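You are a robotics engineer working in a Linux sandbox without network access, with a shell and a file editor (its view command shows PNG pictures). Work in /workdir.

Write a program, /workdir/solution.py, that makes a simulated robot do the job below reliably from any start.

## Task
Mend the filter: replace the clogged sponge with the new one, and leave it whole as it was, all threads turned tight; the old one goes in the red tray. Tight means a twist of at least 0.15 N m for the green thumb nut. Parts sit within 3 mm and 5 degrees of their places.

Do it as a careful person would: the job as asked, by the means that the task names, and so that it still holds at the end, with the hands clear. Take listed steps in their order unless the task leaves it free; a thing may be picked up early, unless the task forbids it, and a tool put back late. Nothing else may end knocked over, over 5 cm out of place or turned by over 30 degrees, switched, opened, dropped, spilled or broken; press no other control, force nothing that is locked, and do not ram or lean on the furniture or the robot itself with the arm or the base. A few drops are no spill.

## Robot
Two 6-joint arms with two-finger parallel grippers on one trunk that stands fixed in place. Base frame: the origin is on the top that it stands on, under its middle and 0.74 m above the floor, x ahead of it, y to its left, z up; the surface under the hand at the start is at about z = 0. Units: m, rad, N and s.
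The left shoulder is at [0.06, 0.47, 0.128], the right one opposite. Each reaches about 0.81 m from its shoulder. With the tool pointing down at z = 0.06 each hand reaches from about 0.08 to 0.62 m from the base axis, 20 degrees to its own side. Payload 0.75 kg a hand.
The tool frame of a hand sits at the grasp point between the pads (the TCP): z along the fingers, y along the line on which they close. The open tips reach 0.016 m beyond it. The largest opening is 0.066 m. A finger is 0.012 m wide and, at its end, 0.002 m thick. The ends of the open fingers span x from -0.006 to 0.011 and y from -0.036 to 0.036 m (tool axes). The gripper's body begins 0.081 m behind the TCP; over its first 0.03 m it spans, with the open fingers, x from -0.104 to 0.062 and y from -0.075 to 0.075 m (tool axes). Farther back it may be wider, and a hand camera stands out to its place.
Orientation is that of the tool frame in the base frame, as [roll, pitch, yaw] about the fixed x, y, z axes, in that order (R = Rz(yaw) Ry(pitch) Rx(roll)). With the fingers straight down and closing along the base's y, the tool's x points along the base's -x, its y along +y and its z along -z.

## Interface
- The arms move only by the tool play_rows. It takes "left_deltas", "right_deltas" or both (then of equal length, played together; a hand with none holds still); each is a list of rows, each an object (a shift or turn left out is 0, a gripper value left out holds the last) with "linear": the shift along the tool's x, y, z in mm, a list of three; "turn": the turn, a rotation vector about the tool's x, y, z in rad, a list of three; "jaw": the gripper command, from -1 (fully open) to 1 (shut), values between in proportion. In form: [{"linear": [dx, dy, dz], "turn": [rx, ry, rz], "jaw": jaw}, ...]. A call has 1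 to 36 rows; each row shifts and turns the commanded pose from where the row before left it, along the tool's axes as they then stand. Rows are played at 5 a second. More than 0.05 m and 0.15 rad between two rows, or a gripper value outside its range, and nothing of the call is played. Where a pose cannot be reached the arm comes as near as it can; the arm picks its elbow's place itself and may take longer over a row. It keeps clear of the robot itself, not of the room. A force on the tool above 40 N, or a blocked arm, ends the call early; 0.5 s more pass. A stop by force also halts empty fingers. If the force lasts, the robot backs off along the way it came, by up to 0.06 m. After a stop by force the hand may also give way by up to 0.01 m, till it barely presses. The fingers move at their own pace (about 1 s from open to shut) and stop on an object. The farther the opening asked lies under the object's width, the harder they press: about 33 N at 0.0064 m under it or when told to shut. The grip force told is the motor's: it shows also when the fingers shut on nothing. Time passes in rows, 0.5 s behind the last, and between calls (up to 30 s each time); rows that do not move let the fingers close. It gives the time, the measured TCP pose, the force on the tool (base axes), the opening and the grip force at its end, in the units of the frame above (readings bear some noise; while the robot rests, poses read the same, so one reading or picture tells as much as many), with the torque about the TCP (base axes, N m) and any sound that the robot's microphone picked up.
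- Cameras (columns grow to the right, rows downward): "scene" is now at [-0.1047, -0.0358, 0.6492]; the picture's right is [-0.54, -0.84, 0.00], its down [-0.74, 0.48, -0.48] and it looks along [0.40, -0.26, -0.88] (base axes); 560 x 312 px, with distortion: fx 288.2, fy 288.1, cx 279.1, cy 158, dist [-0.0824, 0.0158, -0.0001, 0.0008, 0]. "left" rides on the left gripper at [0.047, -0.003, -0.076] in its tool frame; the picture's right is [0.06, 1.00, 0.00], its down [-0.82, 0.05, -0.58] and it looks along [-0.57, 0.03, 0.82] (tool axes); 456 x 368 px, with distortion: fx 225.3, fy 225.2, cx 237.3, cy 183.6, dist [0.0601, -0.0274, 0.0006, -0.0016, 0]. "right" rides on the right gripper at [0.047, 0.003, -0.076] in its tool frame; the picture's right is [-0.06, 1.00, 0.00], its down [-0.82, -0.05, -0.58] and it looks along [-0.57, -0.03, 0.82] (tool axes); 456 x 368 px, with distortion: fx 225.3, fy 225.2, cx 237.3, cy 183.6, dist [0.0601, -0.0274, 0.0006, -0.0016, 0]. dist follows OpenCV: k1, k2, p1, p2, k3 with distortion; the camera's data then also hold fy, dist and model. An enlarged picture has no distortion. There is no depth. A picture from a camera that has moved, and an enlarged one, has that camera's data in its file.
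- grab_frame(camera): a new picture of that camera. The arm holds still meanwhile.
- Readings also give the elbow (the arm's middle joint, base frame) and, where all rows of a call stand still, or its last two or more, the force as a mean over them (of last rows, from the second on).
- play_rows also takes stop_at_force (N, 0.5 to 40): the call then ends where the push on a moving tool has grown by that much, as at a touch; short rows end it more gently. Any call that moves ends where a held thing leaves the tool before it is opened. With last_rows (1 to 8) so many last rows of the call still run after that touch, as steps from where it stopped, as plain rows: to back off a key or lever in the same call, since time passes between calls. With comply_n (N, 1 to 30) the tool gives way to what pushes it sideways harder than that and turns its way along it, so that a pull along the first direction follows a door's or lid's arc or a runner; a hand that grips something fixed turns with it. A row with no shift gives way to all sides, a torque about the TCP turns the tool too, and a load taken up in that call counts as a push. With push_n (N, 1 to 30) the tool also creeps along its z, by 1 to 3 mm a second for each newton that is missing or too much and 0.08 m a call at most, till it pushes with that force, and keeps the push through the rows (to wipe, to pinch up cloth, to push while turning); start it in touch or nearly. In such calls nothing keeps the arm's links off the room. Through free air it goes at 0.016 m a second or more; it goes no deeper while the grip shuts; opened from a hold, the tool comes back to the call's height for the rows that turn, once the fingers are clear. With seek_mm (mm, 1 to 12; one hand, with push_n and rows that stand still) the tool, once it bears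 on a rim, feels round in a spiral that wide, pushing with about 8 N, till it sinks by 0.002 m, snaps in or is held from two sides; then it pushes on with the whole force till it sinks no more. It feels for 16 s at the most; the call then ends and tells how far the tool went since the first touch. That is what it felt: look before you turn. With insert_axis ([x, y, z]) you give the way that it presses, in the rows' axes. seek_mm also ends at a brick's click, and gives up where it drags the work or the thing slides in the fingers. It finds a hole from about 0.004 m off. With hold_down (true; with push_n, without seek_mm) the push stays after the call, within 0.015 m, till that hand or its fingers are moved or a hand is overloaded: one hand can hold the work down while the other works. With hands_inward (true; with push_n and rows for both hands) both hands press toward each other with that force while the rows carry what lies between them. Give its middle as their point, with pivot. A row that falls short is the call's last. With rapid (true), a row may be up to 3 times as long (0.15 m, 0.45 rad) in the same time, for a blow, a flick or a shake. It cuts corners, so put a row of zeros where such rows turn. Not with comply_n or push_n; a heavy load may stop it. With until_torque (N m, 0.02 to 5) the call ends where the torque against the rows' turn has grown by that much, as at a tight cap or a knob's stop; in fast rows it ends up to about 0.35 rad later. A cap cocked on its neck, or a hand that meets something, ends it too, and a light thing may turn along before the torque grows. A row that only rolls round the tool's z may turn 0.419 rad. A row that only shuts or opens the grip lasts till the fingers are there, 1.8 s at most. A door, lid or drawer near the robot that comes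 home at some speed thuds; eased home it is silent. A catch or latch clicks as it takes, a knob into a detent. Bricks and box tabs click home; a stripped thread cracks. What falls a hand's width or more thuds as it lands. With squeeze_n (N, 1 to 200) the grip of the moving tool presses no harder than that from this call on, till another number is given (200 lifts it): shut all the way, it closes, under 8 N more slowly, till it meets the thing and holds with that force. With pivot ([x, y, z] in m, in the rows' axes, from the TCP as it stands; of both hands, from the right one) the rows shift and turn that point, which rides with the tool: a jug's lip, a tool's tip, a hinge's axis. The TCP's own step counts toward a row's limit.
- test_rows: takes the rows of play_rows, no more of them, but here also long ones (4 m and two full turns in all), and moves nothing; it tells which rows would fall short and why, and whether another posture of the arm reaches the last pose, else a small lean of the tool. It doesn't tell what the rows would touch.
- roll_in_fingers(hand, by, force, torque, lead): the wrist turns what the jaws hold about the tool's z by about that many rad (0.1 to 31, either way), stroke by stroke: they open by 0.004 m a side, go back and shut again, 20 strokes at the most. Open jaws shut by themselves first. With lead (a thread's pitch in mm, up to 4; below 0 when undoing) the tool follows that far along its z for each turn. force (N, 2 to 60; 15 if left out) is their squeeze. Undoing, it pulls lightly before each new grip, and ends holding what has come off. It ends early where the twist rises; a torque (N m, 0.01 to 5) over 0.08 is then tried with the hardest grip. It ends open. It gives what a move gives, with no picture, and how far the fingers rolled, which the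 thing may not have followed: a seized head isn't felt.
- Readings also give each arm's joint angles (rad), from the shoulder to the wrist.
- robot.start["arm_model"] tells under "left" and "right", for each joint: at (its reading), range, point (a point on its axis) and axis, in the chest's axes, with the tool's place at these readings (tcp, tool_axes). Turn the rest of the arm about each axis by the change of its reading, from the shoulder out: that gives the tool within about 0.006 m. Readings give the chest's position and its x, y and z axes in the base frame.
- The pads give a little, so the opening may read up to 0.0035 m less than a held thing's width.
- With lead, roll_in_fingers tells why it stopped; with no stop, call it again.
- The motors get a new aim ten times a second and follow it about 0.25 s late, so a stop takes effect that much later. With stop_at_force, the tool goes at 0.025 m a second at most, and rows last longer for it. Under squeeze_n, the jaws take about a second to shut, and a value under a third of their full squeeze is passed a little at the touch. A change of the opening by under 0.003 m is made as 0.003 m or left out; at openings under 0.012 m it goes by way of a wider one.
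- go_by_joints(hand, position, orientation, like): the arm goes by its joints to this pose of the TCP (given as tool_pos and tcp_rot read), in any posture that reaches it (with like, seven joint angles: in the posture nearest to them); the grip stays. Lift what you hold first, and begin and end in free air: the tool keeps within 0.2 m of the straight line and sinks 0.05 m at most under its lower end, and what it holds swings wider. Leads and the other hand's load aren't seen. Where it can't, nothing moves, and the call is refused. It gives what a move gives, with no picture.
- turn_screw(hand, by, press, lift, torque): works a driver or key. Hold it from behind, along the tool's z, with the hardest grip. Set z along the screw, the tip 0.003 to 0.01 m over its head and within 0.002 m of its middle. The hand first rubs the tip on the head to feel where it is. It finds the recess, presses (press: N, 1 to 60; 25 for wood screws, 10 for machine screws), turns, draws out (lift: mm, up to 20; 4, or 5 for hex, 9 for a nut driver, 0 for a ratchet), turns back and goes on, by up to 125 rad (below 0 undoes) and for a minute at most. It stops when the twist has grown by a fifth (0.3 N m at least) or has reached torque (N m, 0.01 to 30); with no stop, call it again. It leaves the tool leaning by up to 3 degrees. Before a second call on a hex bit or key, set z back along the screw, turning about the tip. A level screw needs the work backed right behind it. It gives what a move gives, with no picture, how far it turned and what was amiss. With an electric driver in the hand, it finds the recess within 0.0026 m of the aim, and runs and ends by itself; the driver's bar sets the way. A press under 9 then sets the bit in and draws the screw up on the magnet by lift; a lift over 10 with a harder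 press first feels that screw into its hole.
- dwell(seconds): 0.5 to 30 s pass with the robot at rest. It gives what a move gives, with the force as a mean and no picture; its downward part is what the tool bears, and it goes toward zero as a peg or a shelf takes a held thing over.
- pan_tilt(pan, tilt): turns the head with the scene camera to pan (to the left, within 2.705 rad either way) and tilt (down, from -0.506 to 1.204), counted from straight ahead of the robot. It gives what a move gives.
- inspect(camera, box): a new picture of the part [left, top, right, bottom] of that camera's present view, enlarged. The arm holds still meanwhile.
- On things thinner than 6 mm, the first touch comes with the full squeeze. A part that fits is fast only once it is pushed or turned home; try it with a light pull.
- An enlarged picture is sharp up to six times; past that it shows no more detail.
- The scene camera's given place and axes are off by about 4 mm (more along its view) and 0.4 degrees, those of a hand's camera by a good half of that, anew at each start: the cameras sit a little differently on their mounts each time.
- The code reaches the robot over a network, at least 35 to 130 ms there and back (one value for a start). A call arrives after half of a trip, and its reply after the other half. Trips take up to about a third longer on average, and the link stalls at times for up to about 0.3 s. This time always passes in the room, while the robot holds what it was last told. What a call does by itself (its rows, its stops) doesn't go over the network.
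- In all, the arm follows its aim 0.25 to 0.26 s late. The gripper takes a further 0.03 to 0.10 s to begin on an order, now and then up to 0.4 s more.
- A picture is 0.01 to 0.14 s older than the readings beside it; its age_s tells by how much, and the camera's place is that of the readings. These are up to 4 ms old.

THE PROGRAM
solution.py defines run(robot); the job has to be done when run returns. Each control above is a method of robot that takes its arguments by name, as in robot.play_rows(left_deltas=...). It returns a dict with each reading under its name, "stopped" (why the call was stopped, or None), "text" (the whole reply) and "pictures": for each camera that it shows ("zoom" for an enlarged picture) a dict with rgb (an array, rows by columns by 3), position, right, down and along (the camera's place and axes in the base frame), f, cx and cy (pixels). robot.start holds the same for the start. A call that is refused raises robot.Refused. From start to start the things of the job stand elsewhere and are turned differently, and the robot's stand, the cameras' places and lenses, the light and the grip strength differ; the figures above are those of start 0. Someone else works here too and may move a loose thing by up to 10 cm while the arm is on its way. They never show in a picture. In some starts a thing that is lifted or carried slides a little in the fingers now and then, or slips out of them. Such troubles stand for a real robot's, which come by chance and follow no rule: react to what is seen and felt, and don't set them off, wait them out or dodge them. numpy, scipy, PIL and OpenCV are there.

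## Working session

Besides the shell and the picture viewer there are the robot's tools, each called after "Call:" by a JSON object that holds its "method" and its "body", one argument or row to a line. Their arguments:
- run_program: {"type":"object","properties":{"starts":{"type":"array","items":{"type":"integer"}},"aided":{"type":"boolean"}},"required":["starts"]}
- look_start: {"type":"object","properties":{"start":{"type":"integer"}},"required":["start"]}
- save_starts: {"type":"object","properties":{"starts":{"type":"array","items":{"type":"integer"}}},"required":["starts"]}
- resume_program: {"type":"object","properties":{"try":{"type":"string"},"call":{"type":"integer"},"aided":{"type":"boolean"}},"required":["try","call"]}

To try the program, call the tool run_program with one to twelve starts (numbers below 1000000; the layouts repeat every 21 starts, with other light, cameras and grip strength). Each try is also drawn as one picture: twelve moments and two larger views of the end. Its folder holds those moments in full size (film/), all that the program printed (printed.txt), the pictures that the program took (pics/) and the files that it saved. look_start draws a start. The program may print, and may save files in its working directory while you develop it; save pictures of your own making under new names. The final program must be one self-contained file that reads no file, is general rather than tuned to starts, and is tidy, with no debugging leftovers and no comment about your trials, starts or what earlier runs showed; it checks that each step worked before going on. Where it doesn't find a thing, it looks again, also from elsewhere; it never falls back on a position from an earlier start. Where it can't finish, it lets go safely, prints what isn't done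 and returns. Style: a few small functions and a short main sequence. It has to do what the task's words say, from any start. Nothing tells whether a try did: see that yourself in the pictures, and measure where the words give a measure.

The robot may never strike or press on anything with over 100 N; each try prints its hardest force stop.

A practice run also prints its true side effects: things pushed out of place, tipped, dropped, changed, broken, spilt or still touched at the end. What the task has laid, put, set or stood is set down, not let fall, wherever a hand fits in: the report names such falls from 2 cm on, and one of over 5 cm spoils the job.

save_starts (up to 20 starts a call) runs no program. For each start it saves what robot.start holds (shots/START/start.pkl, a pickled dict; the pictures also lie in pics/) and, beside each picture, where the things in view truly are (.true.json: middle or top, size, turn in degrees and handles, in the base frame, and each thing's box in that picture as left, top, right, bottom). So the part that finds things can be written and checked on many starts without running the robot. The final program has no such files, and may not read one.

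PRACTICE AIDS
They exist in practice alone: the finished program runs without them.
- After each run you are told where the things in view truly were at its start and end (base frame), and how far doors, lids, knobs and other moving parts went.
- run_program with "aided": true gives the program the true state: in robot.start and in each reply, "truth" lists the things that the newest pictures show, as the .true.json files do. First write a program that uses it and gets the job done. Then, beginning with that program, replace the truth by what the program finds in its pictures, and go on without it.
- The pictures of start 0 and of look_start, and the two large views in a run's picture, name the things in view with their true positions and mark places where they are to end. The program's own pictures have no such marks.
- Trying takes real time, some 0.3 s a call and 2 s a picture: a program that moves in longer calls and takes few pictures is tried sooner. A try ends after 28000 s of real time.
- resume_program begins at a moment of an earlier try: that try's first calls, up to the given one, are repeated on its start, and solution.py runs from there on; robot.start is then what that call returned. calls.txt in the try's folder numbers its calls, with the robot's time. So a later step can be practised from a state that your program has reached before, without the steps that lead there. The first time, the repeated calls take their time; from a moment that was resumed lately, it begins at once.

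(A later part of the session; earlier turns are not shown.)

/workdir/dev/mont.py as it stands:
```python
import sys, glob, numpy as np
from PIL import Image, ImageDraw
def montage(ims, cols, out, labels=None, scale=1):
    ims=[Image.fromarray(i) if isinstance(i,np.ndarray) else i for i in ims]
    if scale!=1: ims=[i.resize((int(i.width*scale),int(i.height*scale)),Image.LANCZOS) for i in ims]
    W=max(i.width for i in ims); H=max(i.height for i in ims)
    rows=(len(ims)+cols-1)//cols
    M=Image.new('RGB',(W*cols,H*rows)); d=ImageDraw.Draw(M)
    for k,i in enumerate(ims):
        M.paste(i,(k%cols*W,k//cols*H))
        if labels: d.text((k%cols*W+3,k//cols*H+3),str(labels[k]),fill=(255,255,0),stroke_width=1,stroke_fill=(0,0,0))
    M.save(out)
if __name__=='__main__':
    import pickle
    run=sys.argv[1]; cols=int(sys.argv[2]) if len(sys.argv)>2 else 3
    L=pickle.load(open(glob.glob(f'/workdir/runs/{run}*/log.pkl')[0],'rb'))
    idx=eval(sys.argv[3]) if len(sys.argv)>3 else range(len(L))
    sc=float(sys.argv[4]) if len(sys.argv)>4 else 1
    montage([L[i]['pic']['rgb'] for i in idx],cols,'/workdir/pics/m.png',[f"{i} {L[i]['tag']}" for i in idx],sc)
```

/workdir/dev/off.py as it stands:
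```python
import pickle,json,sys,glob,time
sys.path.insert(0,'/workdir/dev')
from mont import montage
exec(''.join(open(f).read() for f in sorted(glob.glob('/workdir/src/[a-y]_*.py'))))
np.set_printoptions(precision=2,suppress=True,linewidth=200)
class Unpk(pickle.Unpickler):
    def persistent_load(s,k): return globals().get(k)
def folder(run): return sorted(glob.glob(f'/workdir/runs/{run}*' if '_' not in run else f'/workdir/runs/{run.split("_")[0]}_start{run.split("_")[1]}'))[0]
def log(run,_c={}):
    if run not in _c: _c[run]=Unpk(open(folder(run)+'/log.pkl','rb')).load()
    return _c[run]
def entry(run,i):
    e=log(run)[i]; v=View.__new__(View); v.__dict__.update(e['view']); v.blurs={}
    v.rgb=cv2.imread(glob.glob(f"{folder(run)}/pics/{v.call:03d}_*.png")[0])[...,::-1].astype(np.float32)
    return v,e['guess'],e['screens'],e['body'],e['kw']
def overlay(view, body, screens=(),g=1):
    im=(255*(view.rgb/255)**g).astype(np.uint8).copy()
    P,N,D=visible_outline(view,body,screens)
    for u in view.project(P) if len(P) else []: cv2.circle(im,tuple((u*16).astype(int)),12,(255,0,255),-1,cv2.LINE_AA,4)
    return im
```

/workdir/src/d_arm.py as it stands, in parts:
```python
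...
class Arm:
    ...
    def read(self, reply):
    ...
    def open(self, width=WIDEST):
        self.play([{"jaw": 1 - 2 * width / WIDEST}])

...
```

```bash
cd /workdir && head -30 runs/020_start7/trace.txt; cut -c1-170 runs/020_start11/trace.txt | head -330
```

```text
   0 look_round t=0/0
  10  fit#0 search 0.82 moved [ 2.4 -2.8 -1.9] lean [ 0.1 -0.2] foot [126.2 -62.   -1.9]
  13  fit#1 search 0.98 moved [-0.9 -3.2 -4.9] lean [-0.   0.2] foot [  32.6 -129.3   -4.9]
  13 ==== STEP 0 outlet pipe aside
  13 survey right t=14/14
  15  fit#2 calibrate 0.90 moved [ 0.9 -2.2  0.6] lean [1.2 4.8] foot [ 112.9 -150.5  196.1]
  16  fit#3 survey 0.37 moved [12.3  5.6  6.2] lean [-2.3 -0.4] foot [143.7 -55.8   6.3]
  16  !!TROUBLE survey the right hand gets no good sight of the filter
  16 regroup outlet pipe t=21/18
  22  fit#4 search 0.73 moved [ 2.4 -2.8 -2.1] lean [ 0.2 -0.1] foot [126.  -62.1  -2.1]
  22  find_part outlet pipe t=29/27
  25   fit#5 height_on_rod 0.91 moved [-0.6 -0.1 -0.6] lean [ 0.2 -0.2] foot [125.8 -62.3 160.4]
  25 survey right t=33/29
  27  fit#6 survey 0.42 moved [12.4  4.7  7.1] lean [-3.  -0.4] foot [145.3 -56.6   7.2]
  27  !!TROUBLE survey the right hand gets no good sight of the filter
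  27 regroup outlet pipe t=39/33
  33  fit#7 search 0.72 moved [ 2.4 -2.8 -1.9] lean [ 0.2 -0.1] foot [126.  -62.1  -1.9]
  33  find_part outlet pipe t=48/42
  36   fit#8 height_on_rod 0.91 moved [-0.5 -0.1 -0.6] lean [ 0.2 -0.2] foot [125.8 -62.3 160.4]
  36 survey right t=52/43
  38  fit#9 survey 0.42 moved [13.   4.6  8. ] lean [-2.9 -0.8] foot [145.6 -56.    8.2]
  38  !!TROUBLE survey the right hand gets no good sight of the filter
  38 regroup outlet pipe t=57/47
  44  fit#10 search 0.72 moved [ 2.4 -2.8 -1.9] lean [ 0.2 -0.1] foot [125.9 -62.1  -1.9]
  44  find_part outlet pipe t=66/56
  47   fit#11 height_on_rod 0.91 moved [-0.5 -0.1 -0.6] lean [ 0.1 -0.2] foot [125.8 -62.3 160.4]
  47 survey right t=70/58
  49  fit#12 survey 0.40 moved [12.6  4.8  7.7] lean [-2.8 -1. ] foot [144.9 -55.3   7.9]
  49  !!TROUBLE survey the right hand gets no good sight of the filter
  49 regroup outlet pipe t=76/61
   0 look_round t=0/0
  11  fit#0 search 0.77 moved [ 2.9 -1.9 -0.6] lean [-0.   0.4] foot [ 169.5 -152.7   -0.6]
  14  fit#1 search 0.94 moved [ 1.1 -1.5 -3.4] lean [-0.3  0.4] foot [  85.2 -111.7   -3.4]
  14 ==== STEP 0 outlet pipe aside
  14 survey right t=15/15
  16  fit#2 calibrate 0.91 moved [ 0.4 -0.9  2.5] lean [2.  4.4] foot [ 143.  -235.3  198.2]
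  17  fit#3 survey 0.67 moved [10.   3.6  0.6] lean [-0.1 -0.2] foot [ 179.5 -147.9    0.6]
  17  learnt [ 172.6 -149.9] [ 0.6 -0.4  0.3  0.2  0.5 -1. ]
  20  fit#4 survey 0.67 moved [-9.9  8.4  0.9] lean [-0.3  0.1] foot [ 163.4 -141.6    0.9]
  20  learnt [ 170.4 -147.6] [-0.1 -0.2  0.1  0.2  0.5 -5.3]
  24  fit#5 survey 0.68 moved [-0.3  0.5  0.1] lean [ 0.2 -0.1] foot [ 169.7 -146.8    0.1]
  24  learnt [ 170.4 -147.6] [-0.1 -0.2  0.1  0.2  0.5 -5.3]
  27  fit#6 survey 0.70 moved [-1.3  0.2 -1.5] lean [-0.2  0.2] foot [ 169.5 -147.9   -1.5]
  27  learnt [ 170.3 -146.9] [-0.2 -0.  -0.   0.3  0.5 -5.2]
  29  fit#7 survey 0.74 moved [ 0.3 -0.2  0.2] lean [0.1 0.1] foot [ 170.4 -147.3    0.2]
  29  learnt [ 170.3 -146.9] [-0.2 -0.  -0.   0.3  0.5 -5.2]
  30 survey left t=71/47
  33  fit#8 calibrate 0.78 moved [2.  1.1 2. ] lean [  4.3 -23.2] foot [151.8 -27.4 158.4]
  34  fit#9 survey 0.69 moved [-13.   -3.9   0.2] lean [-3.2 -0.2] foot [ 164.2 -150.2    0.4]
  34  learnt [ 170.2 -147.1] [ 1.3 -0.2  0.3 -1.9  0.2 -2.7]
  36  fit#10 survey 0.69 moved [2.6 4.4 8.1] lean [-0.7  2.8] foot [ 174.3 -148.7    8.2]
  36  learnt [ 170.3 -147.3] [ 0.4 -0.3  0.7 -0.5 -0.3 -6.1]
  38  fit#11 survey 0.71 moved [ 0.2  0.6 -1.2] lean [ 0.2 -0.1] foot [ 170.  -146.6   -1.2]
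  38  learnt [ 170.3 -147.2] [ 0.4 -0.4  0.7 -0.5 -0.3 -6.2]
  40  fit#12 survey 0.73 moved [-0.3  0.7  0.3] lean [-0.5 -0.1] foot [ 171.1 -146.2    0.3]
  40  learnt [ 170.3 -147.3] [ 0.4 -0.3  0.6 -0.5 -0.3 -6.4]
  42  fit#13 survey 0.73 moved [ 1.3 -0.3 -1.1] lean [ 0.2 -0.3] foot [ 171.2 -147.1   -1.1]
  42  learnt [ 170.4 -147.5] [ 0.3 -0.4  0.7 -0.5 -0.4 -6.5]
  42 take outlet pipe t=99/66
  42  steady left t=99/66
  45   fit#14 see_filter 0.83 moved [-0.2 -0.6  0.8] lean [-0.5  0.3] foot [ 171.2 -148.8    0.8]
  45   fit#15 see_filter 0.90 moved [-0.9 -0.7  0.6] lean [-0.4  0.4] foot [ 170.  -149.7    1.4]
  47   settled [-0.3  0.3 -0.3]
  48   fit#16 see_filter 0.77 moved [1.3 1.2 0.7] lean [-0.5  0.3] foot [ 171.7 -148.5    0.7]
  48   fit#17 see_filter 0.87 moved [-1.  -0.7  1. ] lean [-0.4  0.3] foot [ 170.7 -149.2    1.7]
  50   settled [ 0.2 -0.4  0.3]
  51   pinch 0.0539 22.4 pos [ 176.7 -143.   101.2] F [ 1.5 -2.8 -0.1] tz -0.18
  53   fit#18 see_filter 0.76 moved [0.9 0.4 0.5] lean [-0.1  0.1] foot [ 170.9 -148.5    0.5]
  53   fit#19 see_filter 0.87 moved [-0.2 -0.2  0.5] lean [-0. -0.] foot [ 170.7 -148.5    1.1]
  53  TRUTH filsta[172, -148, 86]y-150t0 outpip[172, -148, 186]y-150t0
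  55   fit#20 see_filter 0.78 moved [-0.   0.3  0.6] lean [-0.1 -0. ] foot [ 170.8 -148.1    0.6]
  55   fit#21 see_filter 0.91 moved [-0.1 -0.2  0.4] lean [-0.1 -0.1] foot [ 170.7 -148.2    1. ]
  55  TRUTH filsta[172, -148, 86]y-150t0 outpip[172, -148, 186]y-150t0
  56  settled [-0.7 -0.1 -0.3]
  57  pinch 0.0167 33.2 pos [ 169.9 -149.   201.2] F [-0.8 -0.5  0.5] tz 0.0
  57  pull_off right left t=129/124
  58    nudge left -4.6 pos [ 176.8 -143.1  101.2] F [ 4.2 -5.7  1.9] tz -0.26
  59    nudge left -3.8 pos [ 176.8 -143.2  100.8] F [ 1.9 -3.   3. ] tz -0.16
  60    nudge left -3.4 pos [ 177.  -143.2   99.9] F [ 2.7 -3.2  2.6] tz -0.18
  61    nudge left -3.6 pos [ 177.  -143.3   99.8] F [-0.6  3.8  3.9] tz -0.21
  62    nudge left -3.0 pos [ 177.  -143.5   99.4] F [ 1.1 -0.7  5.9] tz -0.15
  63    nudge left -2.2 pos [ 177.1 -143.7   97. ] F [-0.6  5.3  4.5] tz -0.05
  64    nudge left -2.8 pos [ 177.1 -143.8   96.5] F [-0.2  3.9  5.5] tz -0.16
  65    nudge left -2.4 pos [ 177.1 -143.8   95.4] F [-1.   5.8  7.6] tz -0.07
  66    nudge left -1.6 pos [ 177.  -143.8   95. ] F [1.  1.3 7.8] tz 0.01
  67    nudge left -1.5 pos [ 177.  -143.8   94.9] F [0.7 2.1 8.3] tz -0.06
  68    nudge left -1.3 pos [ 177.  -143.9   94.8] F [0.3 3.2 8.6] tz -0.05
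  69    nudge left -1.2 pos [ 177.  -144.    94.2] F [-2.  10.1  9.9] tz -0.01
  69   bear 11.5 pos [ 177.  -144.    94.2] F [-2.  10.1  9.9] tz -0.01
  70   nudge right 4.0 pos [ 169.5 -150.3  201.2] F [ -1.5  -3.6 -10. ] tz 0.01
  71    nudge left -5.6 pos [ 176.6 -145.1   93.1] F [-2.8  5.2 10.7] tz -0.23
  72    nudge left -4.5 pos [ 177.  -145.4   92.2] F [-0.4  5.1 11.7] tz -0.25
  73    nudge left -4.1 pos [ 177.1 -145.8   90.7] F [-5.3 14.2 14.7] tz -0.11
  74    nudge left -2.9 pos [ 177.1 -146.2   90.3] F [-4.7 17.7 17. ] tz 0.01
  75    nudge left -2.0 pos [ 177.  -146.5   90.1] F [-1.8  8.1 16.1] tz 0.08
  76    nudge left -2.4 pos [ 177.  -146.6   90. ] F [ 1.6  5.1 16.3] tz -0.02
  77    nudge left -2.3 pos [ 177.1 -146.7   89.8] F [-1.2 10.  17.7] tz 0.02
  78    nudge left -1.7 pos [ 177.2 -146.7   89.6] F [-4.6 13.4 19.3] tz 0.07
  79    nudge left -1.1 pos [ 177.2 -146.7   89.6] F [-1.3  9.6 19.5] tz 0.03
  79   bear 22.0 pos [ 177.2 -146.7   89.6] F [-1.3  9.6 19.5] tz 0.03
  80   nudge right 4.0 pos [ 170.1 -151.9  201.3] F [ -1.   -5.1 -13.5] tz -0.05
  81    nudge left -2.9 pos [ 176.9 -147.3   89.1] F [-2.6 10.1 19.5] tz -0.34
  82    nudge left -2.4 pos [ 176.8 -147.5   88.9] F [-1.6  7.6 19.6] tz -0.34
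  83    nudge left -2.4 pos [ 176.8 -147.7   88.6] F [-1.   7.2 21.3] tz -0.25
  84    nudge left -1.7 pos [ 176.8 -147.8   88.6] F [-1.8  8.9 22.2] tz -0.19
  85    nudge left -1.3 pos [ 176.8 -147.9   88.3] F [-2.9 12.  22.4] tz -0.09
  86    nudge left -1.2 pos [ 176.8 -148.    88.2] F [-3.4 12.6 23.3] tz -0.16
  86   bear 25.5 pos [ 176.8 -148.    88.2] F [-3.4 12.6 23.3] tz -0.16
  87    >> ['heard: pop']
  87   nudge right 4.0 pos [ 170.8 -151.3  205.1] F [-0.4 -5.5 -5.3] tz -0.01
  87  lift right outlet pipe t=152/233
  89    fit#22 see_load 0.87 moved [ 0.6  1.1 -0.6] lean [0.4 2.6] foot [ 171.2 -152.2  205.3]
  89   load [ 9.4 -0.4 38.7] [-15.8   0.4] 0.0167 33.3
  89   TRUTH filsta[172, -152, 86]y-152t0 outpip[172, -151, 229]y-148t3
  90   nudge left 7.0 pos [ 176.9 -148.4   87.7] F [-0.2  2.1 20.3] tz -0.11
  91   nudge left 5.7 pos [ 177.  -148.4   88.1] F [-1.   1.5 17.7] tz 0.0
  92   nudge left 4.7 pos [ 177.  -148.4   88.3] F [-3.   3.9 15.9] tz 0.0
  93   nudge left 4.0 pos [ 177.1 -148.5   88.6] F [-3.6  5.1 14.4] tz 0.13
  94   nudge left 3.4 pos [ 177.1 -148.5   88.8] F [-0.3 -1.8 13.2] tz 0.03
  95   nudge left 2.9 pos [ 177.1 -148.5   89.1] F [ 0.7 -4.  11.7] tz 0.04
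  96   nudge left 2.3 pos [ 177.  -148.3   89.1] F [-2.7  1.2 12.3] tz 0.01
  97   nudge left 2.5 pos [ 177.  -148.2   89.6] F [ 1.4 -6.5  9.4] tz 0.06
  98   nudge left 1.4 pos [ 177.1 -148.2   93.7] F [ 1.8 -2.  11.9] tz -0.03
  99   nudge left 2.4 pos [ 176.8 -146.9   94.2] F [-0.7  0.2 12.8] tz 0.05
 100   nudge left 2.7 pos [ 176.8 -146.4   96.5] F [ 0.7 -0.3 12.7] tz -0.02
 101   nudge left 2.7 pos [ 177.  -146.4   97.4] F [ 2.8 -3.4 11.4] tz -0.13
 101  bear 6 pos [ 177.  -146.4   97.4] F [ 2.8 -3.4 11.4] tz -0.13
 105 set_down right [245. -40.   0.] 1.57 t=177/324
 107   fit#23 see_load 0.94 moved [ 0.1  0.1 -0.1] lean [-0.2 -0.1] foot [247.6 -40.2  69.1]
 107  load [ 9.3 -0.5 38.8] [-15.7   0.3] 0.0166 32.7
 107  TRUTH filsta[172, -152, 86]y-152t0 outpip[248, -40, 93]y-127t0
 110  lowered [ 0.3 -0.4  0.6] pos [245.  -42.2  40.5] F [-0.3  0.   8. ] tz 0.0
 113   fit#24 see_part 0.85 moved [ 0.7 -0.9  0.7] lean [-0.3  0.1] foot [245.8 -41.    0.7]
 113  TRUTH filsta[172, -152, 86]y-152t0 outpip[246, -41, 25]y-127t0
 113 ==== STEP 1 thumb nut aside
 113 take thumb nut t=189/335
 113  unscrew right t=189/335
 115    fit#25 see_filter 0.65 moved [ 1.  -4.   0.7] lean [-0.   0.5] foot [ 171.6 -153.2    0.7]
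 115    fit#26 see_filter 0.70 moved [-0.4 -0.2  1. ] lean [-0.   0.2] foot [ 171.2 -153.     1.7]
 115   TRUTH filsta[172, -152, 86]y-152t0 thunut[172, -152, 150]y-152t0
 117    fit#27 see_filter 0.64 moved [0.6 0.6 0.6] lean [-0.1  0.5] foot [ 171.8 -153.1    0.6]
 117    fit#28 see_filter 0.70 moved [-0.6 -0.4  0.8] lean [-0.1  0.2] foot [ 171.2 -152.9    1.4]
 117   TRUTH filsta[172, -152, 86]y-152t0 thunut[172, -152, 150]y-152t0
 120   settled [0.3 0.1 0.8]
 123    fit#29 see_filter 0.61 moved [-0.3  2.6  0.9] lean [ 0.2 -0.2] foot [ 170.3 -149.6    0.9]
 123    fit#30 see_filter 0.70 moved [-0.1  0.1  0.4] lean [ 0.2 -0. ] foot [ 170.2 -149.8    1.3]
 123    fit#31 height_on_rod 0.89 moved [-0.  -0.2 -0.8] lean [1.  1.3] foot [ 170.6 -150.3  143.5]
 123   seat 143.0
 123   TRUTH filsta[172, -152, 86]y-152t0 thunut[172, -152, 150]y-152t0
 128   settled [ 1.6 -0.5 -0.1]
 129   pinch 0.0343 22.6 pos [ 171.7 -149.9  164.4] F [-0.5  1.5  1.1] tz -0.07
 132   bear 16 pos [ 170.9 -149.5  164.4] F [-1.4 -1.5 14.6] tz 0.07
 133   roll -5.400 True q -2.696 pos [ 173.9 -148.6  163.9] F [1.2 2.3 7.4] tz -0.03
 137    fit#32 see_filter 0.65 moved [3.8 2.9 3.2] lean [0.3 0.3] foot [ 173.8 -147.6    3.2]
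 137    fit#33 see_filter 0.68 moved [ 0.  -0.3 -1.3] lean [0.3 0. ] foot [ 173.8 -147.4    1.9]
 137    fit#34 height_on_rod 0.89 moved [0.  0.6 0.7] lean [-1.5  1.6] foot [ 174.9 -147.   147.2]
 137   seat 144.6
 137   TRUTH filsta[176, -150, 86]y-148t0 thunut[176, -150, 151]y152t0
 138   settled [-0.3 -0.5  0.2]
 139   pinch 0.0346 22.8 pos [ 174.3 -147.7  165.2] F [-0.3 -0.1 -0.1] tz -0.01
 140   bear 6 pos [ 174.3 -147.7  165.2] F [0.8 3.2 8.3] tz 0.03
 141   roll -5.400 True q -2.706 pos [ 176.4 -145.6  166.4] F [0.8 5.  5. ] tz -0.04
 145    fit#35 see_filter 0.63 moved [0.8 4.2 0.8] lean [ 0.3 -0.2] foot [ 174.5 -142.8    0.8]
 145    fit#36 see_filter 0.69 moved [-0.1  0.3  0.6] lean [0.2 0. ] foot [ 174.5 -142.9    1.4]
 145    fit#37 height_on_rod 0.88 moved [0.  1.1 2.4] lean [-1.1  2.1] foot [ 175.4 -142.1  148.4]
 145   seat 145.6
 145   TRUTH filsta[176, -145, 86]y-141t0 thunut[176, -145, 152]y99t0
 148   settled [-0.5 -0.3 -0.5]
 149   pinch 0.035 21.7 pos [ 174.8 -143.6  163.9] F [1.5 3.7 0.8] tz -0.03
 150   bear 6 pos [ 175.  -143.4  163.8] F [2.3 2.  6.2] tz -0.01
 151   roll -5.400 True q -2.702 pos [ 176.2 -143.6  164.8] F [1.1 1.7 2.8] tz -0.02
 155    fit#38 see_filter 0.66 moved [0.4 0.2 0.4] lean [ 0.2 -0.3] foot [ 174.8 -142.1    0.4]
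 155    fit#39 see_filter 0.68 moved [-0.   0.3  0.8] lean [0.2 0. ] foot [ 174.9 -142.2    1.3]
 155    fit#40 height_on_rod 0.83 moved [-0.1  1.2  3.1] lean [0.  0.6] foot [ 175.3 -141.2  149.9]
 155   seat 146.8
 155   TRUTH filsta[177, -144, 86]y-139t0 thunut[177, -144, 154]y48t0
 157   settled [ 0.2 -0.6 -0.1]
 158   pinch 0.0341 23.4 pos [ 175.5 -142.3  164.3] F [-0.9 -3.5  0.2] tz 0.01
 160   bear 6 pos [ 175.5 -142.3  164.3] F [-1.1 -0.9  7. ] tz -0.02
 161   roll -5.400 True q -2.705 pos [ 175.5 -143.   165.6] F [-2.3 -5.   5.8] tz -0.07
 165    fit#41 see_filter 0.61 moved [2.2 0.2 1.5] lean [ 0.2 -0.1] foot [ 177.1 -141.8    1.5]
 165    fit#42 see_filter 0.70 moved [-0.1  0.   0.3] lean [0.2 0. ] foot [ 177.  -142.     1.8]
 165    fit#43 height_on_rod 0.91 moved [-0.1  0.4  1.7] lean [-1.3  0.3] foot [ 177.6 -141.6  150.2]
 165   seat 147.9
 165   TRUTH filsta[179, -144, 86]y-137t0 thunut[179, -144, 155]y-29t0
 166   settled [-0.3 -0.3 -0.4]
 167   pinch 0.0346 22.2 pos [ 177.2 -141.9  164.4] F [-3.  -2.1  0.7] tz 0.0
 169   bear 6 pos [ 177.2 -141.8  164.4] F [0.8 1.5 6.4] tz 0.0
 170   roll -5.400 True q -2.703 pos [ 180.7 -140.1  165.7] F [1.9 3.3 4.7] tz -0.05
 174    fit#44 see_filter 0.65 moved [3.2 5.4 3.7] lean [0.2 0.4] foot [ 180.2 -137.4    3.7]
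 174    fit#45 see_filter 0.76 moved [-0.1 -0.4 -1.5] lean [0.2 0.2] foot [ 180.1 -137.4    2.2]
 174    fit#46 height_on_rod 0.86 moved [-0.   0.8  3.7] lean [-0.4  0.7] foot [ 180.7 -136.3  152.4]
 174   seat 148.9
 174   TRUTH filsta[182, -139, 86]y-128t0 thunut[182, -139, 156]y-82t0
 178   settled [ 0.4 -0.2 -0.3]
 179   pinch 0.0348 22.6 pos [ 180.6 -137.   164.9] F [0.4 1.5 0.5] tz -0.01
 180   bear 6 pos [ 180.7 -137.   164.8] F [0.7 3.4 6.9] tz -0.01
 181   roll -5.400 True q -2.699 pos [ 182.3 -136.8  166.2] F [0.5 1.8 0.6] tz -0.06
 185    fit#47 see_filter 0.67 moved [-1.1  2.1  3.6] lean [0.2 0.5] foot [ 179.  -135.9    3.6]
 185    fit#48 see_filter 0.74 moved [-0.  -0.3 -1.2] lean [0.2 0.2] foot [ 178.9 -135.8    2.3]
 185    fit#49 height_on_rod 0.85 moved [-0.   0.5  3.7] lean [-0.7  0.4] foot [ 179.7 -134.8  153.4]
 185   seat 150.3
 185   TRUTH filsta[180, -138, 86]y-120t0 thunut[180, -138, 157]y-131t0
 190   settled [ 0.8 -0.1  0.2]
 191   pinch 0.034 22.2 pos [ 179.4 -135.   165.6] F [-1.6 -1.7 -0.3] tz -0.01
 193   bear 6 pos [ 179.3 -135.   165.5] F [-1.  -1.   3.9] tz -0.04
 194   roll -5.400 True q -2.703 pos [ 182.7 -135.2  166.6] F [0.5 1.8 3. ] tz -0.06
 198    fit#50 see_filter 0.71 moved [2.4 4.3 2.8] lean [0.3 0.3] foot [ 181.2 -131.7    2.8]
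 198    fit#51 see_filter 0.71 moved [-0.1 -0.1 -0.7] lean [0.3 0.1] foot [ 181.1 -131.6    2.1]
 198    fit#52 height_on_rod 0.85 moved [-0.   0.9  4.1] lean [-0.   0.7] foot [ 181.8 -130.5  155. ]
 198   seat 151.4
 198   TRUTH filsta[183, -134, 86]y-110t0 thunut[183, -134, 159]y-179t0
 201   settled [ 0.  -0.3 -0.3]
 202   pinch 0.0346 21.8 pos [ 181.5 -131.6  164.8] F [-0.4  1.7  2.1] tz 0.0
 203   bear 6 pos [ 181.6 -131.5  164.8] F [1.  0.8 5.1] tz 0.04
 204   roll -5.400 True q -2.698 pos [ 183.4 -132.   165.8] F [0.3 2.9 1.2] tz 0.02
 208    fit#53 see_filter 0.69 moved [0.4 0.6 2.4] lean [0.2 0.2] foot [ 181.5 -131.2    2.4]
 208    fit#54 see_filter 0.71 moved [-0.  -0.1 -0.3] lean [0.3 0.1] foot [ 181.4 -131.2    2. ]
 208    fit#55 height_on_rod 0.88 moved [-0.4  0.4  2.5] lean [1.1 0.1] foot [ 181.6 -130.5  154.4]
 208   seat 151.8
 208   TRUTH filsta[183, -134, 86]y-110t0 thunut[183, -134, 159]y129t0
 210   settled [ 0.2  0.4 -0.3]
 211   pinch 0.0347 22.6 pos [ 182.3 -130.6  164.6] F [0.1 3.6 1.3] tz 0.0
 212   bear 6 pos [ 182.4 -130.3  164.6] F [1.6 4.2 6.1] tz -0.05
 213   roll -5.400 True q -2.708 pos [ 183.8 -131.5  165.8] F [ 1.8 -0.2  0.8] tz -0.01
 220   fit#56 see_filter 0.66 moved [ 1.  -2.8  1. ] lean [-0.1  0.1] foot [ 183.1 -134.     1. ]
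 220   fit#57 see_filter 0.78 moved [-0.5 -0.4  1.5] lean [-0.1  0. ] foot [ 182.5 -134.3    2.5]
 220  TRUTH filsta[184, -133, 86]y-110t0 thunut[183, -133, 159]y78t0
 222   fit#58 see_filter 0.65 moved [0.7 0.7 0.7] lean [0.1 0.2] foot [ 182.9 -134.     0.7]
 222   fit#59 see_filter 0.81 moved [-0.5 -0.4  1. ] lean [-0.   0.1] foot [ 182.6 -134.2    1.7]
 222  TRUTH filsta[184, -133, 86]y-110t0 thunut[183, -133, 159]y78t0
 223  settled [ 0.  -0.3 -0.1]
 224  pinch 0.0343 22.9 pos [ 182.2 -134.8  173.8] F [-0.5  0.3 -0.3] tz 0.02
 224  ease_off right t=346/616
 226   fit#60 ease_off 0.75 moved [-0.1  0.4 -1. ] lean [-0.1  0.3] foot [ 182.6 -134.2    4. ]
 226  lift right thumb nut t=348/621
 228    fit#61 see_load 0.75 moved [ 1.1  3.2 -4.2] lean [ 1.8 -3.5] foot [ 182.7 -131.8  202.9]
 228   load [-4.   0.6 23.2] [ 2.8 -2.9] 0.0343 22.6
 228   TRUTH filsta[184, -133, 86]y-110t0 thunut[184, -134, 212]y78t0
 228 set_down right [ 170. -265.    0.] 0.524 t=350/625
 230   fit#62 see_load 0.77 moved [-0.5  0.2 -0.5] lean [-0.2  0.8] foot [ 170.4 -263.9   67.2]
 230  load [-3.5  0.9 23.7] [ 2.2 -2.1] 0.0343 23.0
 230  TRUTH filsta[184, -133, 86]y-110t0 thunut[171, -265, 76]y38t4
 233  lowered [ 0.1  0.  -2. ] pos [ 167.9 -266.3   21.8] F [1.2 0.3 8.9] tz 0.02
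 236   fit#63 see_part 0.81 moved [-0.1 -0.3 -3.8] lean [-0.4 -0.9] foot [ 170.  -265.1   -3.8]
 236  TRUTH filsta[184, -133, 86]y-110t0 thunut[170, -267, 7]y39t0
 236 ==== STEP 2 cover aside
 236 take cover t=363/635
 238   fit#64 see_filter 0.70 moved [0.3 0.1 0.6] lean [-0.1  0.2] foot [ 183.  -134.3    0.6]
 238   fit#65 see_filter 0.77 moved [-0.4 -0.1  0.9] lean [-0.1 -0.1] foot [ 182.6 -133.9    1.4]
 238  TRUTH filsta[184, -133, 86]y-110t0 filcov[184, -134, 138]y-108t0
 240   fit#66 see_filter 0.68 moved [0.6 0.6 0.4] lean [-0.3  0. ] foot [ 183.6 -133.5    0.4]
 240   fit#67 see_filter 0.70 moved [-0.5 -0.4  0.8] lean [-0.2 -0.2] foot [ 183.1 -133.5    1.1]
 240  TRUTH filsta[184, -133, 86]y-110t0 filcov[184, -134, 138]y-108t0
 245  settled [-0.   0.3  0.2]
 246  pinch 0.057 22.9 pos [ 182.4 -134.   152.6] F [2.  3.6 2.2] tz 0.01
 246  lift right cover t=377/645
 248    fit#68 see_load 0.78 moved [ 0.6  0.6 -0.7] lean [0.1 0. ] foot [ 182.5 -135.7  205.8]
 248   load [ 4.1 -0.3 18.6] [-14.9  -0.2] 0.057 22.2
 248   TRUTH filsta[184, -133, 86]y-110t0 filcov[183, -136, 210]y-108t0
 248 set_down right [  80. -220.    0.] 1.57 t=380/650
 250   fit#69 see_load 0.84 moved [ 0.3 -0.2  0.3] lean [ 0.1 -0.3] foot [  81.4 -218.3   67.9]
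 250  load [ 4.2 -0.6 18.3] [-15.1  -0.1] 0.057 22.8
 250  TRUTH filsta[184, -133, 86]y-110t0 filcov[82, -219, 72]y-88t0
 253  lowered [1.2 2.8 0.5] pos [  80.6 -218.1   19.3] F [ 0.4 -2.  12.6] tz 0.04
 254  bear 6 pos [  80.6 -218.    19.2] F [0.  1.9 5.7] tz -0.06
 257   fit#70 see_part 0.86 moved [1.6 2.1 0.6] lean [-0.1 -0.2] foot [  81.6 -217.8    0.6]
 257  TRUTH filsta[184, -133, 86]y-110t0 filcov[82, -218, 5]y-88t0
 257 ==== STEP 3 orange basket aside
 257 take orange basket t=393/659
 259   fit#71 see_filter 0.70 moved [ 0.2  0.7 -0.1] lean [-0.1 -0.3] foot [ 183.1 -132.7   -0.1]
 259   fit#72 see_filter 0.75 moved [-0.3 -1.2  2. ] lean [-0.3 -0.2] foot [ 183.1 -134.     2. ]
 259  TRUTH filsta[184, -133, 86]y-110t0 carbas[184, -133, 120]y-109t0
 261   fit#73 see_filter 0.71 moved [ 0.5  1.4 -0.3] lean [-0.2  0.4] foot [ 183.5 -133.6   -0.3]
 261   fit#74 see_filter 0.66 moved [-0.5 -0.8  1.2] lean [-0.3 -0.2] foot [ 183.2 -133.5    0.9]
 261  TRUTH filsta[184, -133, 86]y-110t0 carbas[184, -133, 120]y-109t0
 266  settled [-0.4  0.5 -0.7]
 267  pinch 0.055 22.9 pos [ 182.1 -133.7  132.5] F [ 0.4  1.2 -0.5] tz -0.02
 267  lift right orange basket t=407/667
 269    fit#75 see_load 0.85 moved [ 0.6  0.6 -0.2] lean [-0.4  0.1] foot [ 183.5 -132.7  204.5]
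 269   load [ 5.6 -0.3 24.9] [-14.7   0.1] 0.055 22.7
 269   TRUTH filsta[184, -133, 86]y-110t0 carbas[184, -133, 217]y-109t0
 269 set_down right [125. -10.   0.] 1.4 t=411/670
 271   fit#76 see_load 0.85 moved [ 0.4  0.3 -0.5] lean [-0.   0.4] foot [126.6 -12.2  66.1]
 271  load [ 5.7 -0.7 25.5] [-15.3   0.2] 0.055 22.4
 271  TRUTH filsta[184, -133, 86]y-110t0 carbas[127, -13, 80]y-99t1
 274  lowered [ 0.6 -0.7 -0.4] pos [124.6 -12.   25.6] F [-0.8 -7.1  5.2] tz -0.02
 277   fit#77 see_part 0.93 moved [ 0.5 -1.1  0. ] lean [-0.1 -0. ] foot [125.6 -11.1   0. ]
 277  TRUTH filsta[184, -133, 86]y-110t0 carbas[126, -12, 13]y-99t0
 277 ==== STEP 4 white basket aside
 277 take white basket t=423/678
 279   fit#78 see_filter 0.70 moved [-0.3  0.5  0.1] lean [ 0.1 -0.2] foot [ 182.2 -133.     0.1]
 279   fit#79 see_filter 0.69 moved [ 0.1 -0.9  1.9] lean [-0.2 -0.3] foot [ 182.8 -133.8    2. ]
 279  TRUTH filsta[184, -133, 86]y-110t0 rinbas[183, -133, 94]y-110t0
 281   fit#80 see_filter 0.62 moved [0.  1.2 0.2] lean [-0.1  0.2] foot [ 182.6 -133.5    0.2]
 281   fit#81 see_filter 0.64 moved [ 0.2 -0.6  0.4] lean [-0.3 -0.1] foot [ 183.1 -133.5    0.5]
 281  TRUTH filsta[184, -133, 86]y-110t0 rinbas[183, -133, 94]y-110t0
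 283  settled [-0.   0.3 -0. ]
 284  pinch 0.0551 22.7 pos [ 182.8 -132.7  107. ] F [1.1 2.1 0.6] tz 0.01
 284  lift right white basket t=434/684
 286    fit#82 see_load 0.88 moved [0.1 0.4 0. ] lean [ 0.2 -0.5] foot [ 182.9 -132.2  203.7]
 286   load [ 5.8  0.3 24.6] [-14.4  -0.6] 0.0551 22.4
 286   TRUTH filsta[184, -133, 86]y-110t0 rinbas[184, -132, 216]y-110t0
 286 set_down right [ 320. -130.    0.] 5.93 t=438/689
 288   fit#83 see_load 0.78 moved [-0.3  0.9 -0.7] lean [0.6 0.1] foot [ 319.9 -126.3   64.9]
 288  load [ 6.7  0.9 25.2] [-14.8  -0.1] 0.0551 22.8
 288  TRUTH filsta[184, -133, 86]y-110t0 rinbas[321, -127, 78]y159t1
 291  lowered [-0.9 -0.1 -0.2] pos [ 318.9 -130.8   25.8] F [0.2 3.  9.8] tz -0.12
 294   fit#84 see_part 0.97 moved [-0.8 -0.6 -0.2] lean [-0.  -0.1] foot [ 319.2 -130.6   -0.2]
 294  TRUTH filsta[184, -133, 86]y-110t0 rinbas[321, -131, 13]y160t0
 294 ==== STEP 5 clogged sponge tray
 294 take clogged sponge t=453/701
 297   fit#85 see_filter 0.77 moved [2.4 1.2 0.9] lean [-0.1  0. ] foot [ 185.2 -132.5    0.9]
 297   fit#86 see_filter 0.79 moved [0.2 0.  0.2] lean [-0.1  0.1] foot [ 185.4 -132.5    1.1]
 297  TRUTH filsta[184, -133, 86]y-110t0 clospo[184, -134, 64]y-110t0
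 299   fit#87 see_filter 0.68 moved [-1.1 -0.  -0.4] lean [ 0.6 -0.3] foot [ 183.3 -131.9   -0.4]
 299   fit#88 see_filter 0.53 moved [-1.9  1.2 -0.3] lean [ 0.8 -0.6] foot [ 180.9 -130.3   -0.7]
 299  TRUTH filsta[184, -133, 86]y-110t0 clospo[184, -134, 64]y-110t0
 300  settled [-0.1  0.7 -1. ]
 301   >> ['stopped in row 1 (right hand): the held thing left the tool; the commanded pose is now the measured one']
 301  pinch 0.0482 29.6 pos [ 187.2 -130.1   73.3] F [-0.7 -2.4  0.7] tz -0.18
 301  lift right clogged sponge t=474/713
 303    fit#89 see_load 0.34 moved [ 2.9  1.4 -7. ] lean [-0.8 -0.7] foot [ 183.7 -131.1  203.7]
 303    !!TROUBLE see_load the clogged sponge is not seen in the fingers
 303 regroup clogged sponge t=480/720
 309  fit#90 search 0.67 moved [-1.8 -1.8  1.7] lean [-0.3  0.4] foot [ 181.2 -136.5    1.7]
 309 set_down right [134.  164.7   7. ] 0.873 t=493/733
 312   fit#91 see_load 0.34 moved [-0.7 -1.   2.1] lean [1.5 0.9] foot [131.7 162.6  66.6]
 312   !!TROUBLE see_load the clogged sponge is not seen in the fingers
 312 regroup clogged sponge t=509/745
 319  fit#92 search 0.67 moved [-1.7 -1.9  1.6] lean [-0.3  0.4] foot [ 181.3 -136.5    1.6]
 319 set_down right [134.  164.7   7. ] 0.873 t=526/760
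 322   fit#93 see_load 0.27 moved [ 0.3 -1.2  2.5] lean [-0.2  0.6] foot [137.6 161.9  63.4]
 322   !!TROUBLE see_load the clogged sponge is not seen in the fingers
 322 regroup clogged sponge t=542/771
 329  fit#94 search 0.67 moved [-1.7 -1.8  1.7] lean [-0.3  0.4] foot [ 181.2 -136.5    1.7]
 329 set_down right [134.  164.7   7. ] 0.873 t=558/785
 332   fit#95 see_load 0.32 moved [-0.1 -1.8  2.2] lean [2.1 0.8] foot [132.9 158.5  67.6]
 332   !!TROUBLE see_load the clogged sponge is not seen in the fingers
 332 regroup clogged sponge t=574/796
 338  fit#96 search 0.67 moved [-1.7 -1.9  1.6] lean [-0.2  0.4] foot [ 181.2 -136.5    1.6]
 338 set_down right [134.  164.7   7. ] 0.873 t=590/811
 341   fit#97 see_load 0.30 moved [ 0.9 -0.3  0.8] lean [2.7 2.6] foot [135.5 159.4  61.9]
 341   !!TROUBLE see_load the clogged sponge is not seen in the fingers
 341 leave t=606/822
 342  set_down right [ -10. -160.    0.] 6.11 t=607/823
 346    fit#98 see_load 0.43 moved [-5.2  1.4 -3.2] lean [ 0.9 -1.7] foot [ -14.5 -156.6   61.7]
 346    !!TROUBLE see_load the clogged sponge is not seen in the fingers
 347 END t=627/839
```

```bash
cd /workdir && python3 - <<'EOF'
exec(open('/workdir/dev/off.py').read())
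ims=[];lab=[]
for run,i,ov in (('020_7',3,1),('020_11',89,1),('020_11',91,1),('020_11',88,1),('020_11',61,1),('020_11',61,0),('020_11',46,1),('020_11',63,0),('020_11',30,1)):
    v,g,s,b,kw=entry(run,i); ims.append(overlay(v,b,s,.8) if ov else (255*(v.rgb/255)**.7).astype(np.uint8)); lab.append(f'{run} {i}')
montage(ims,3,'pics/m.png',lab,1.1)
EOF
```

```text
Traceback (most recent call last):
  File "<stdin>", line 4, in <module>
  File "<string>", line 14, in entry
IndexError: list index out of range
```

View /workdir/pics/m.png

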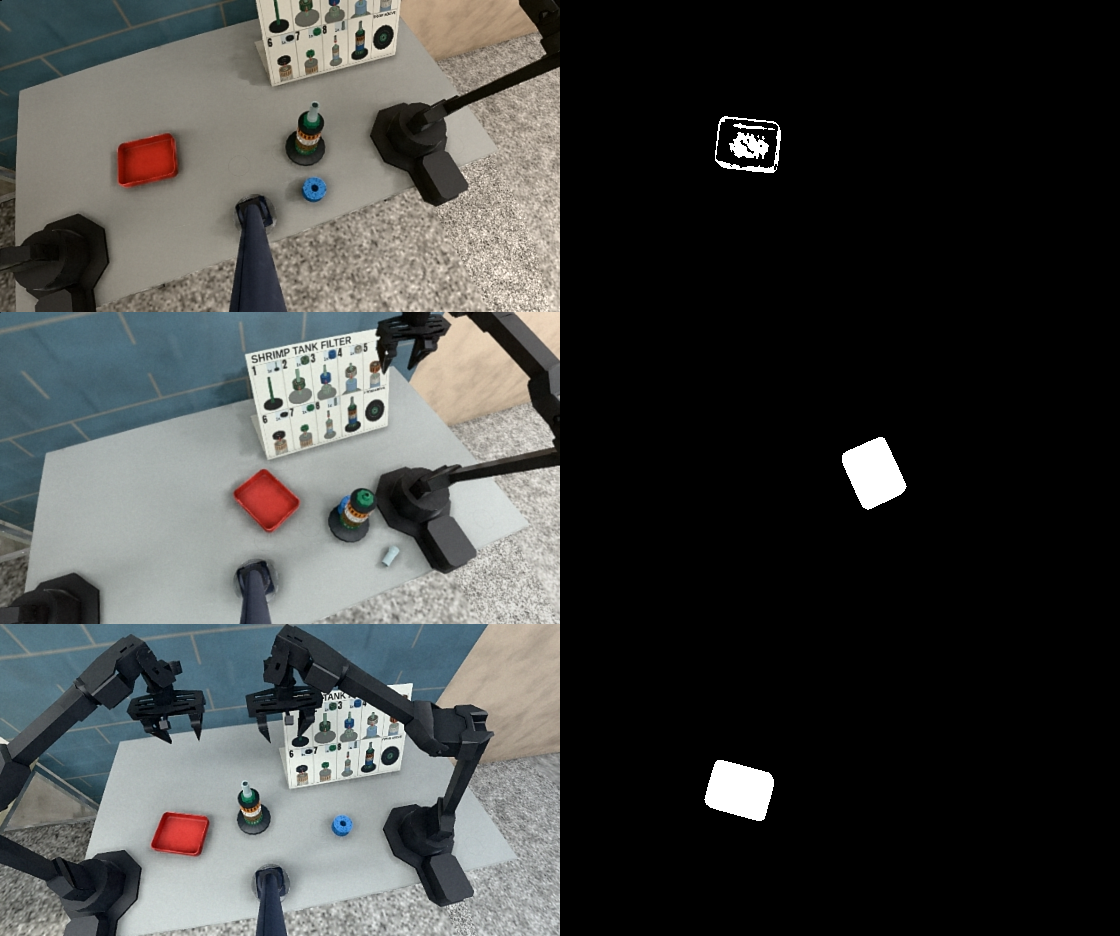

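```bash
cd /workdir && ls runs/020_start7/pics | grep png | tr '\n' ' '; echo; ls runs/020_start11/pics | grep png | tr '\n' ' '; echo; head -20 runs/020_start7/calls.txt; tail -1 runs/020_start11/calls.txt
```

```text
000_left.png 000_right.png 000_scene.png 006_scene.png 008_scene.png 010_scene.png 011_zoom.png 013_scene.png 014_zoom.png 017_right.png 018_zoom.png 024_scene.png 025_zoom.png 027_scene.png 028_zoom.png 031_zoom.png 037_scene.png 038_zoom.png 040_scene.png 041_zoom.png 044_zoom.png 050_scene.png 051_zoom.png 053_scene.png 054_zoom.png 057_zoom.png 063_scene.png 064_zoom.png 066_scene.png 067_zoom.png 070_zoom.png 
000_left.png 000_right.png 000_scene.png 007_scene.png 009_scene.png 011_scene.png 012_zoom.png 014_scene.png 015_zoom.png 018_right.png 019_zoom.png 023_zoom.png 029_zoom.png 033_zoom.png 036_zoom.png 042_left.png 043_zoom.png 046_zoom.png 048_zoom.png 051_zoom.png 054_zoom.png 058_zoom.png 062_zoom.png 068_zoom.png 070_zoom.png 108_zoom.png 128_zoom.png 135_zoom.png 137_zoom.png 140_zoom.png 146_zoom.png 162_zoom.png 171_zoom.png 182_zoom.png 193_zoom.png 203_zoom.png 215_zoom.png 229_zoom.png 240_zoom.png 253_zoom.png 255_zoom.png 259_zoom.png 261_zoom.png 263_zoom.png 270_zoom.png 272_zoom.png 274_zoom.png 283_zoom.png 285_zoom.png 292_zoom.png 294_zoom.png 296_zoom.png 305_zoom.png 307_zoom.png 314_zoom.png 316_zoom.png 318_zoom.png 323_zoom.png 325_zoom.png 332_zoom.png 335_zoom.png 337_zoom.png 342_zoom.png 347_scene.png 348_zoom.png 351_zoom.png 358_scene.png 359_zoom.png 362_zoom.png 369_scene.png 370_zoom.png 373_zoom.png 379_scene.png 380_zoom.png 383_zoom.png 389_zoom.png 
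1 1.8 s play_rows
2 3.4 s play_rows
3 6.0 s play_rows
4 7.3 s pan_tilt
5 7.3 s grab_frame
6 8.6 s pan_tilt
7 8.7 s grab_frame
8 9.7 s pan_tilt
9 9.8 s grab_frame
10 12.7 s inspect
11 14.1 s pan_tilt
12 14.1 s grab_frame
13 14.9 s inspect
14 20.6 s play_rows
15 20.6 s grab_frame
16 20.7 s inspect
17 22.1 s play_rows
18 22.8 s play_rows
19 28.4 s play_rows
20 29.4 s pan_tilt
347 627.0 s play_rows
```

```bash
cd /workdir && python3 - <<'EOF'
s=open('dev/off.py').read()
s=s.replace('''cv2.imread(glob.glob(f"{folder(run)}/pics/{v.call:03d}_*.png")[0])''','''cv2.imread(picture_of(run,v.call))''')
s=s.replace("def entry(",'''def picture_of(run,call):
    calls=[int(l.split()[0]) for l in open(folder(run)+'/times.txt') if l.split()[1] in ('grab_frame','inspect')]
    pics=sorted(glob.glob(folder(run)+'/pics/*.png'),key=lambda p:int(p.split('/')[-1].split('_')[0]))
    return pics[calls.index(call)-len(calls)]
def entry(''')
open('dev/off.py','w').write(s)
EOF
python3 - <<'EOF'
exec(open('/workdir/dev/off.py').read())
ims=[];lab=[]
for run,i,ov in (('020_7',3,1),('020_11',89,1),('020_11',91,1),('020_11',88,1),('020_11',61,1),('020_11',61,0),('020_11',46,1),('020_11',63,0),('020_11',30,1)):
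    v,g,s,b,kw=entry(run,i); ims.append(overlay(v,b,s,.8) if ov else (255*(v.rgb/255)**.7).astype(np.uint8)); lab.append(f'{run} {i}')
montage(ims,3,'pics/m.png',lab,1.1)
EOF
```

```text
(no output)
```

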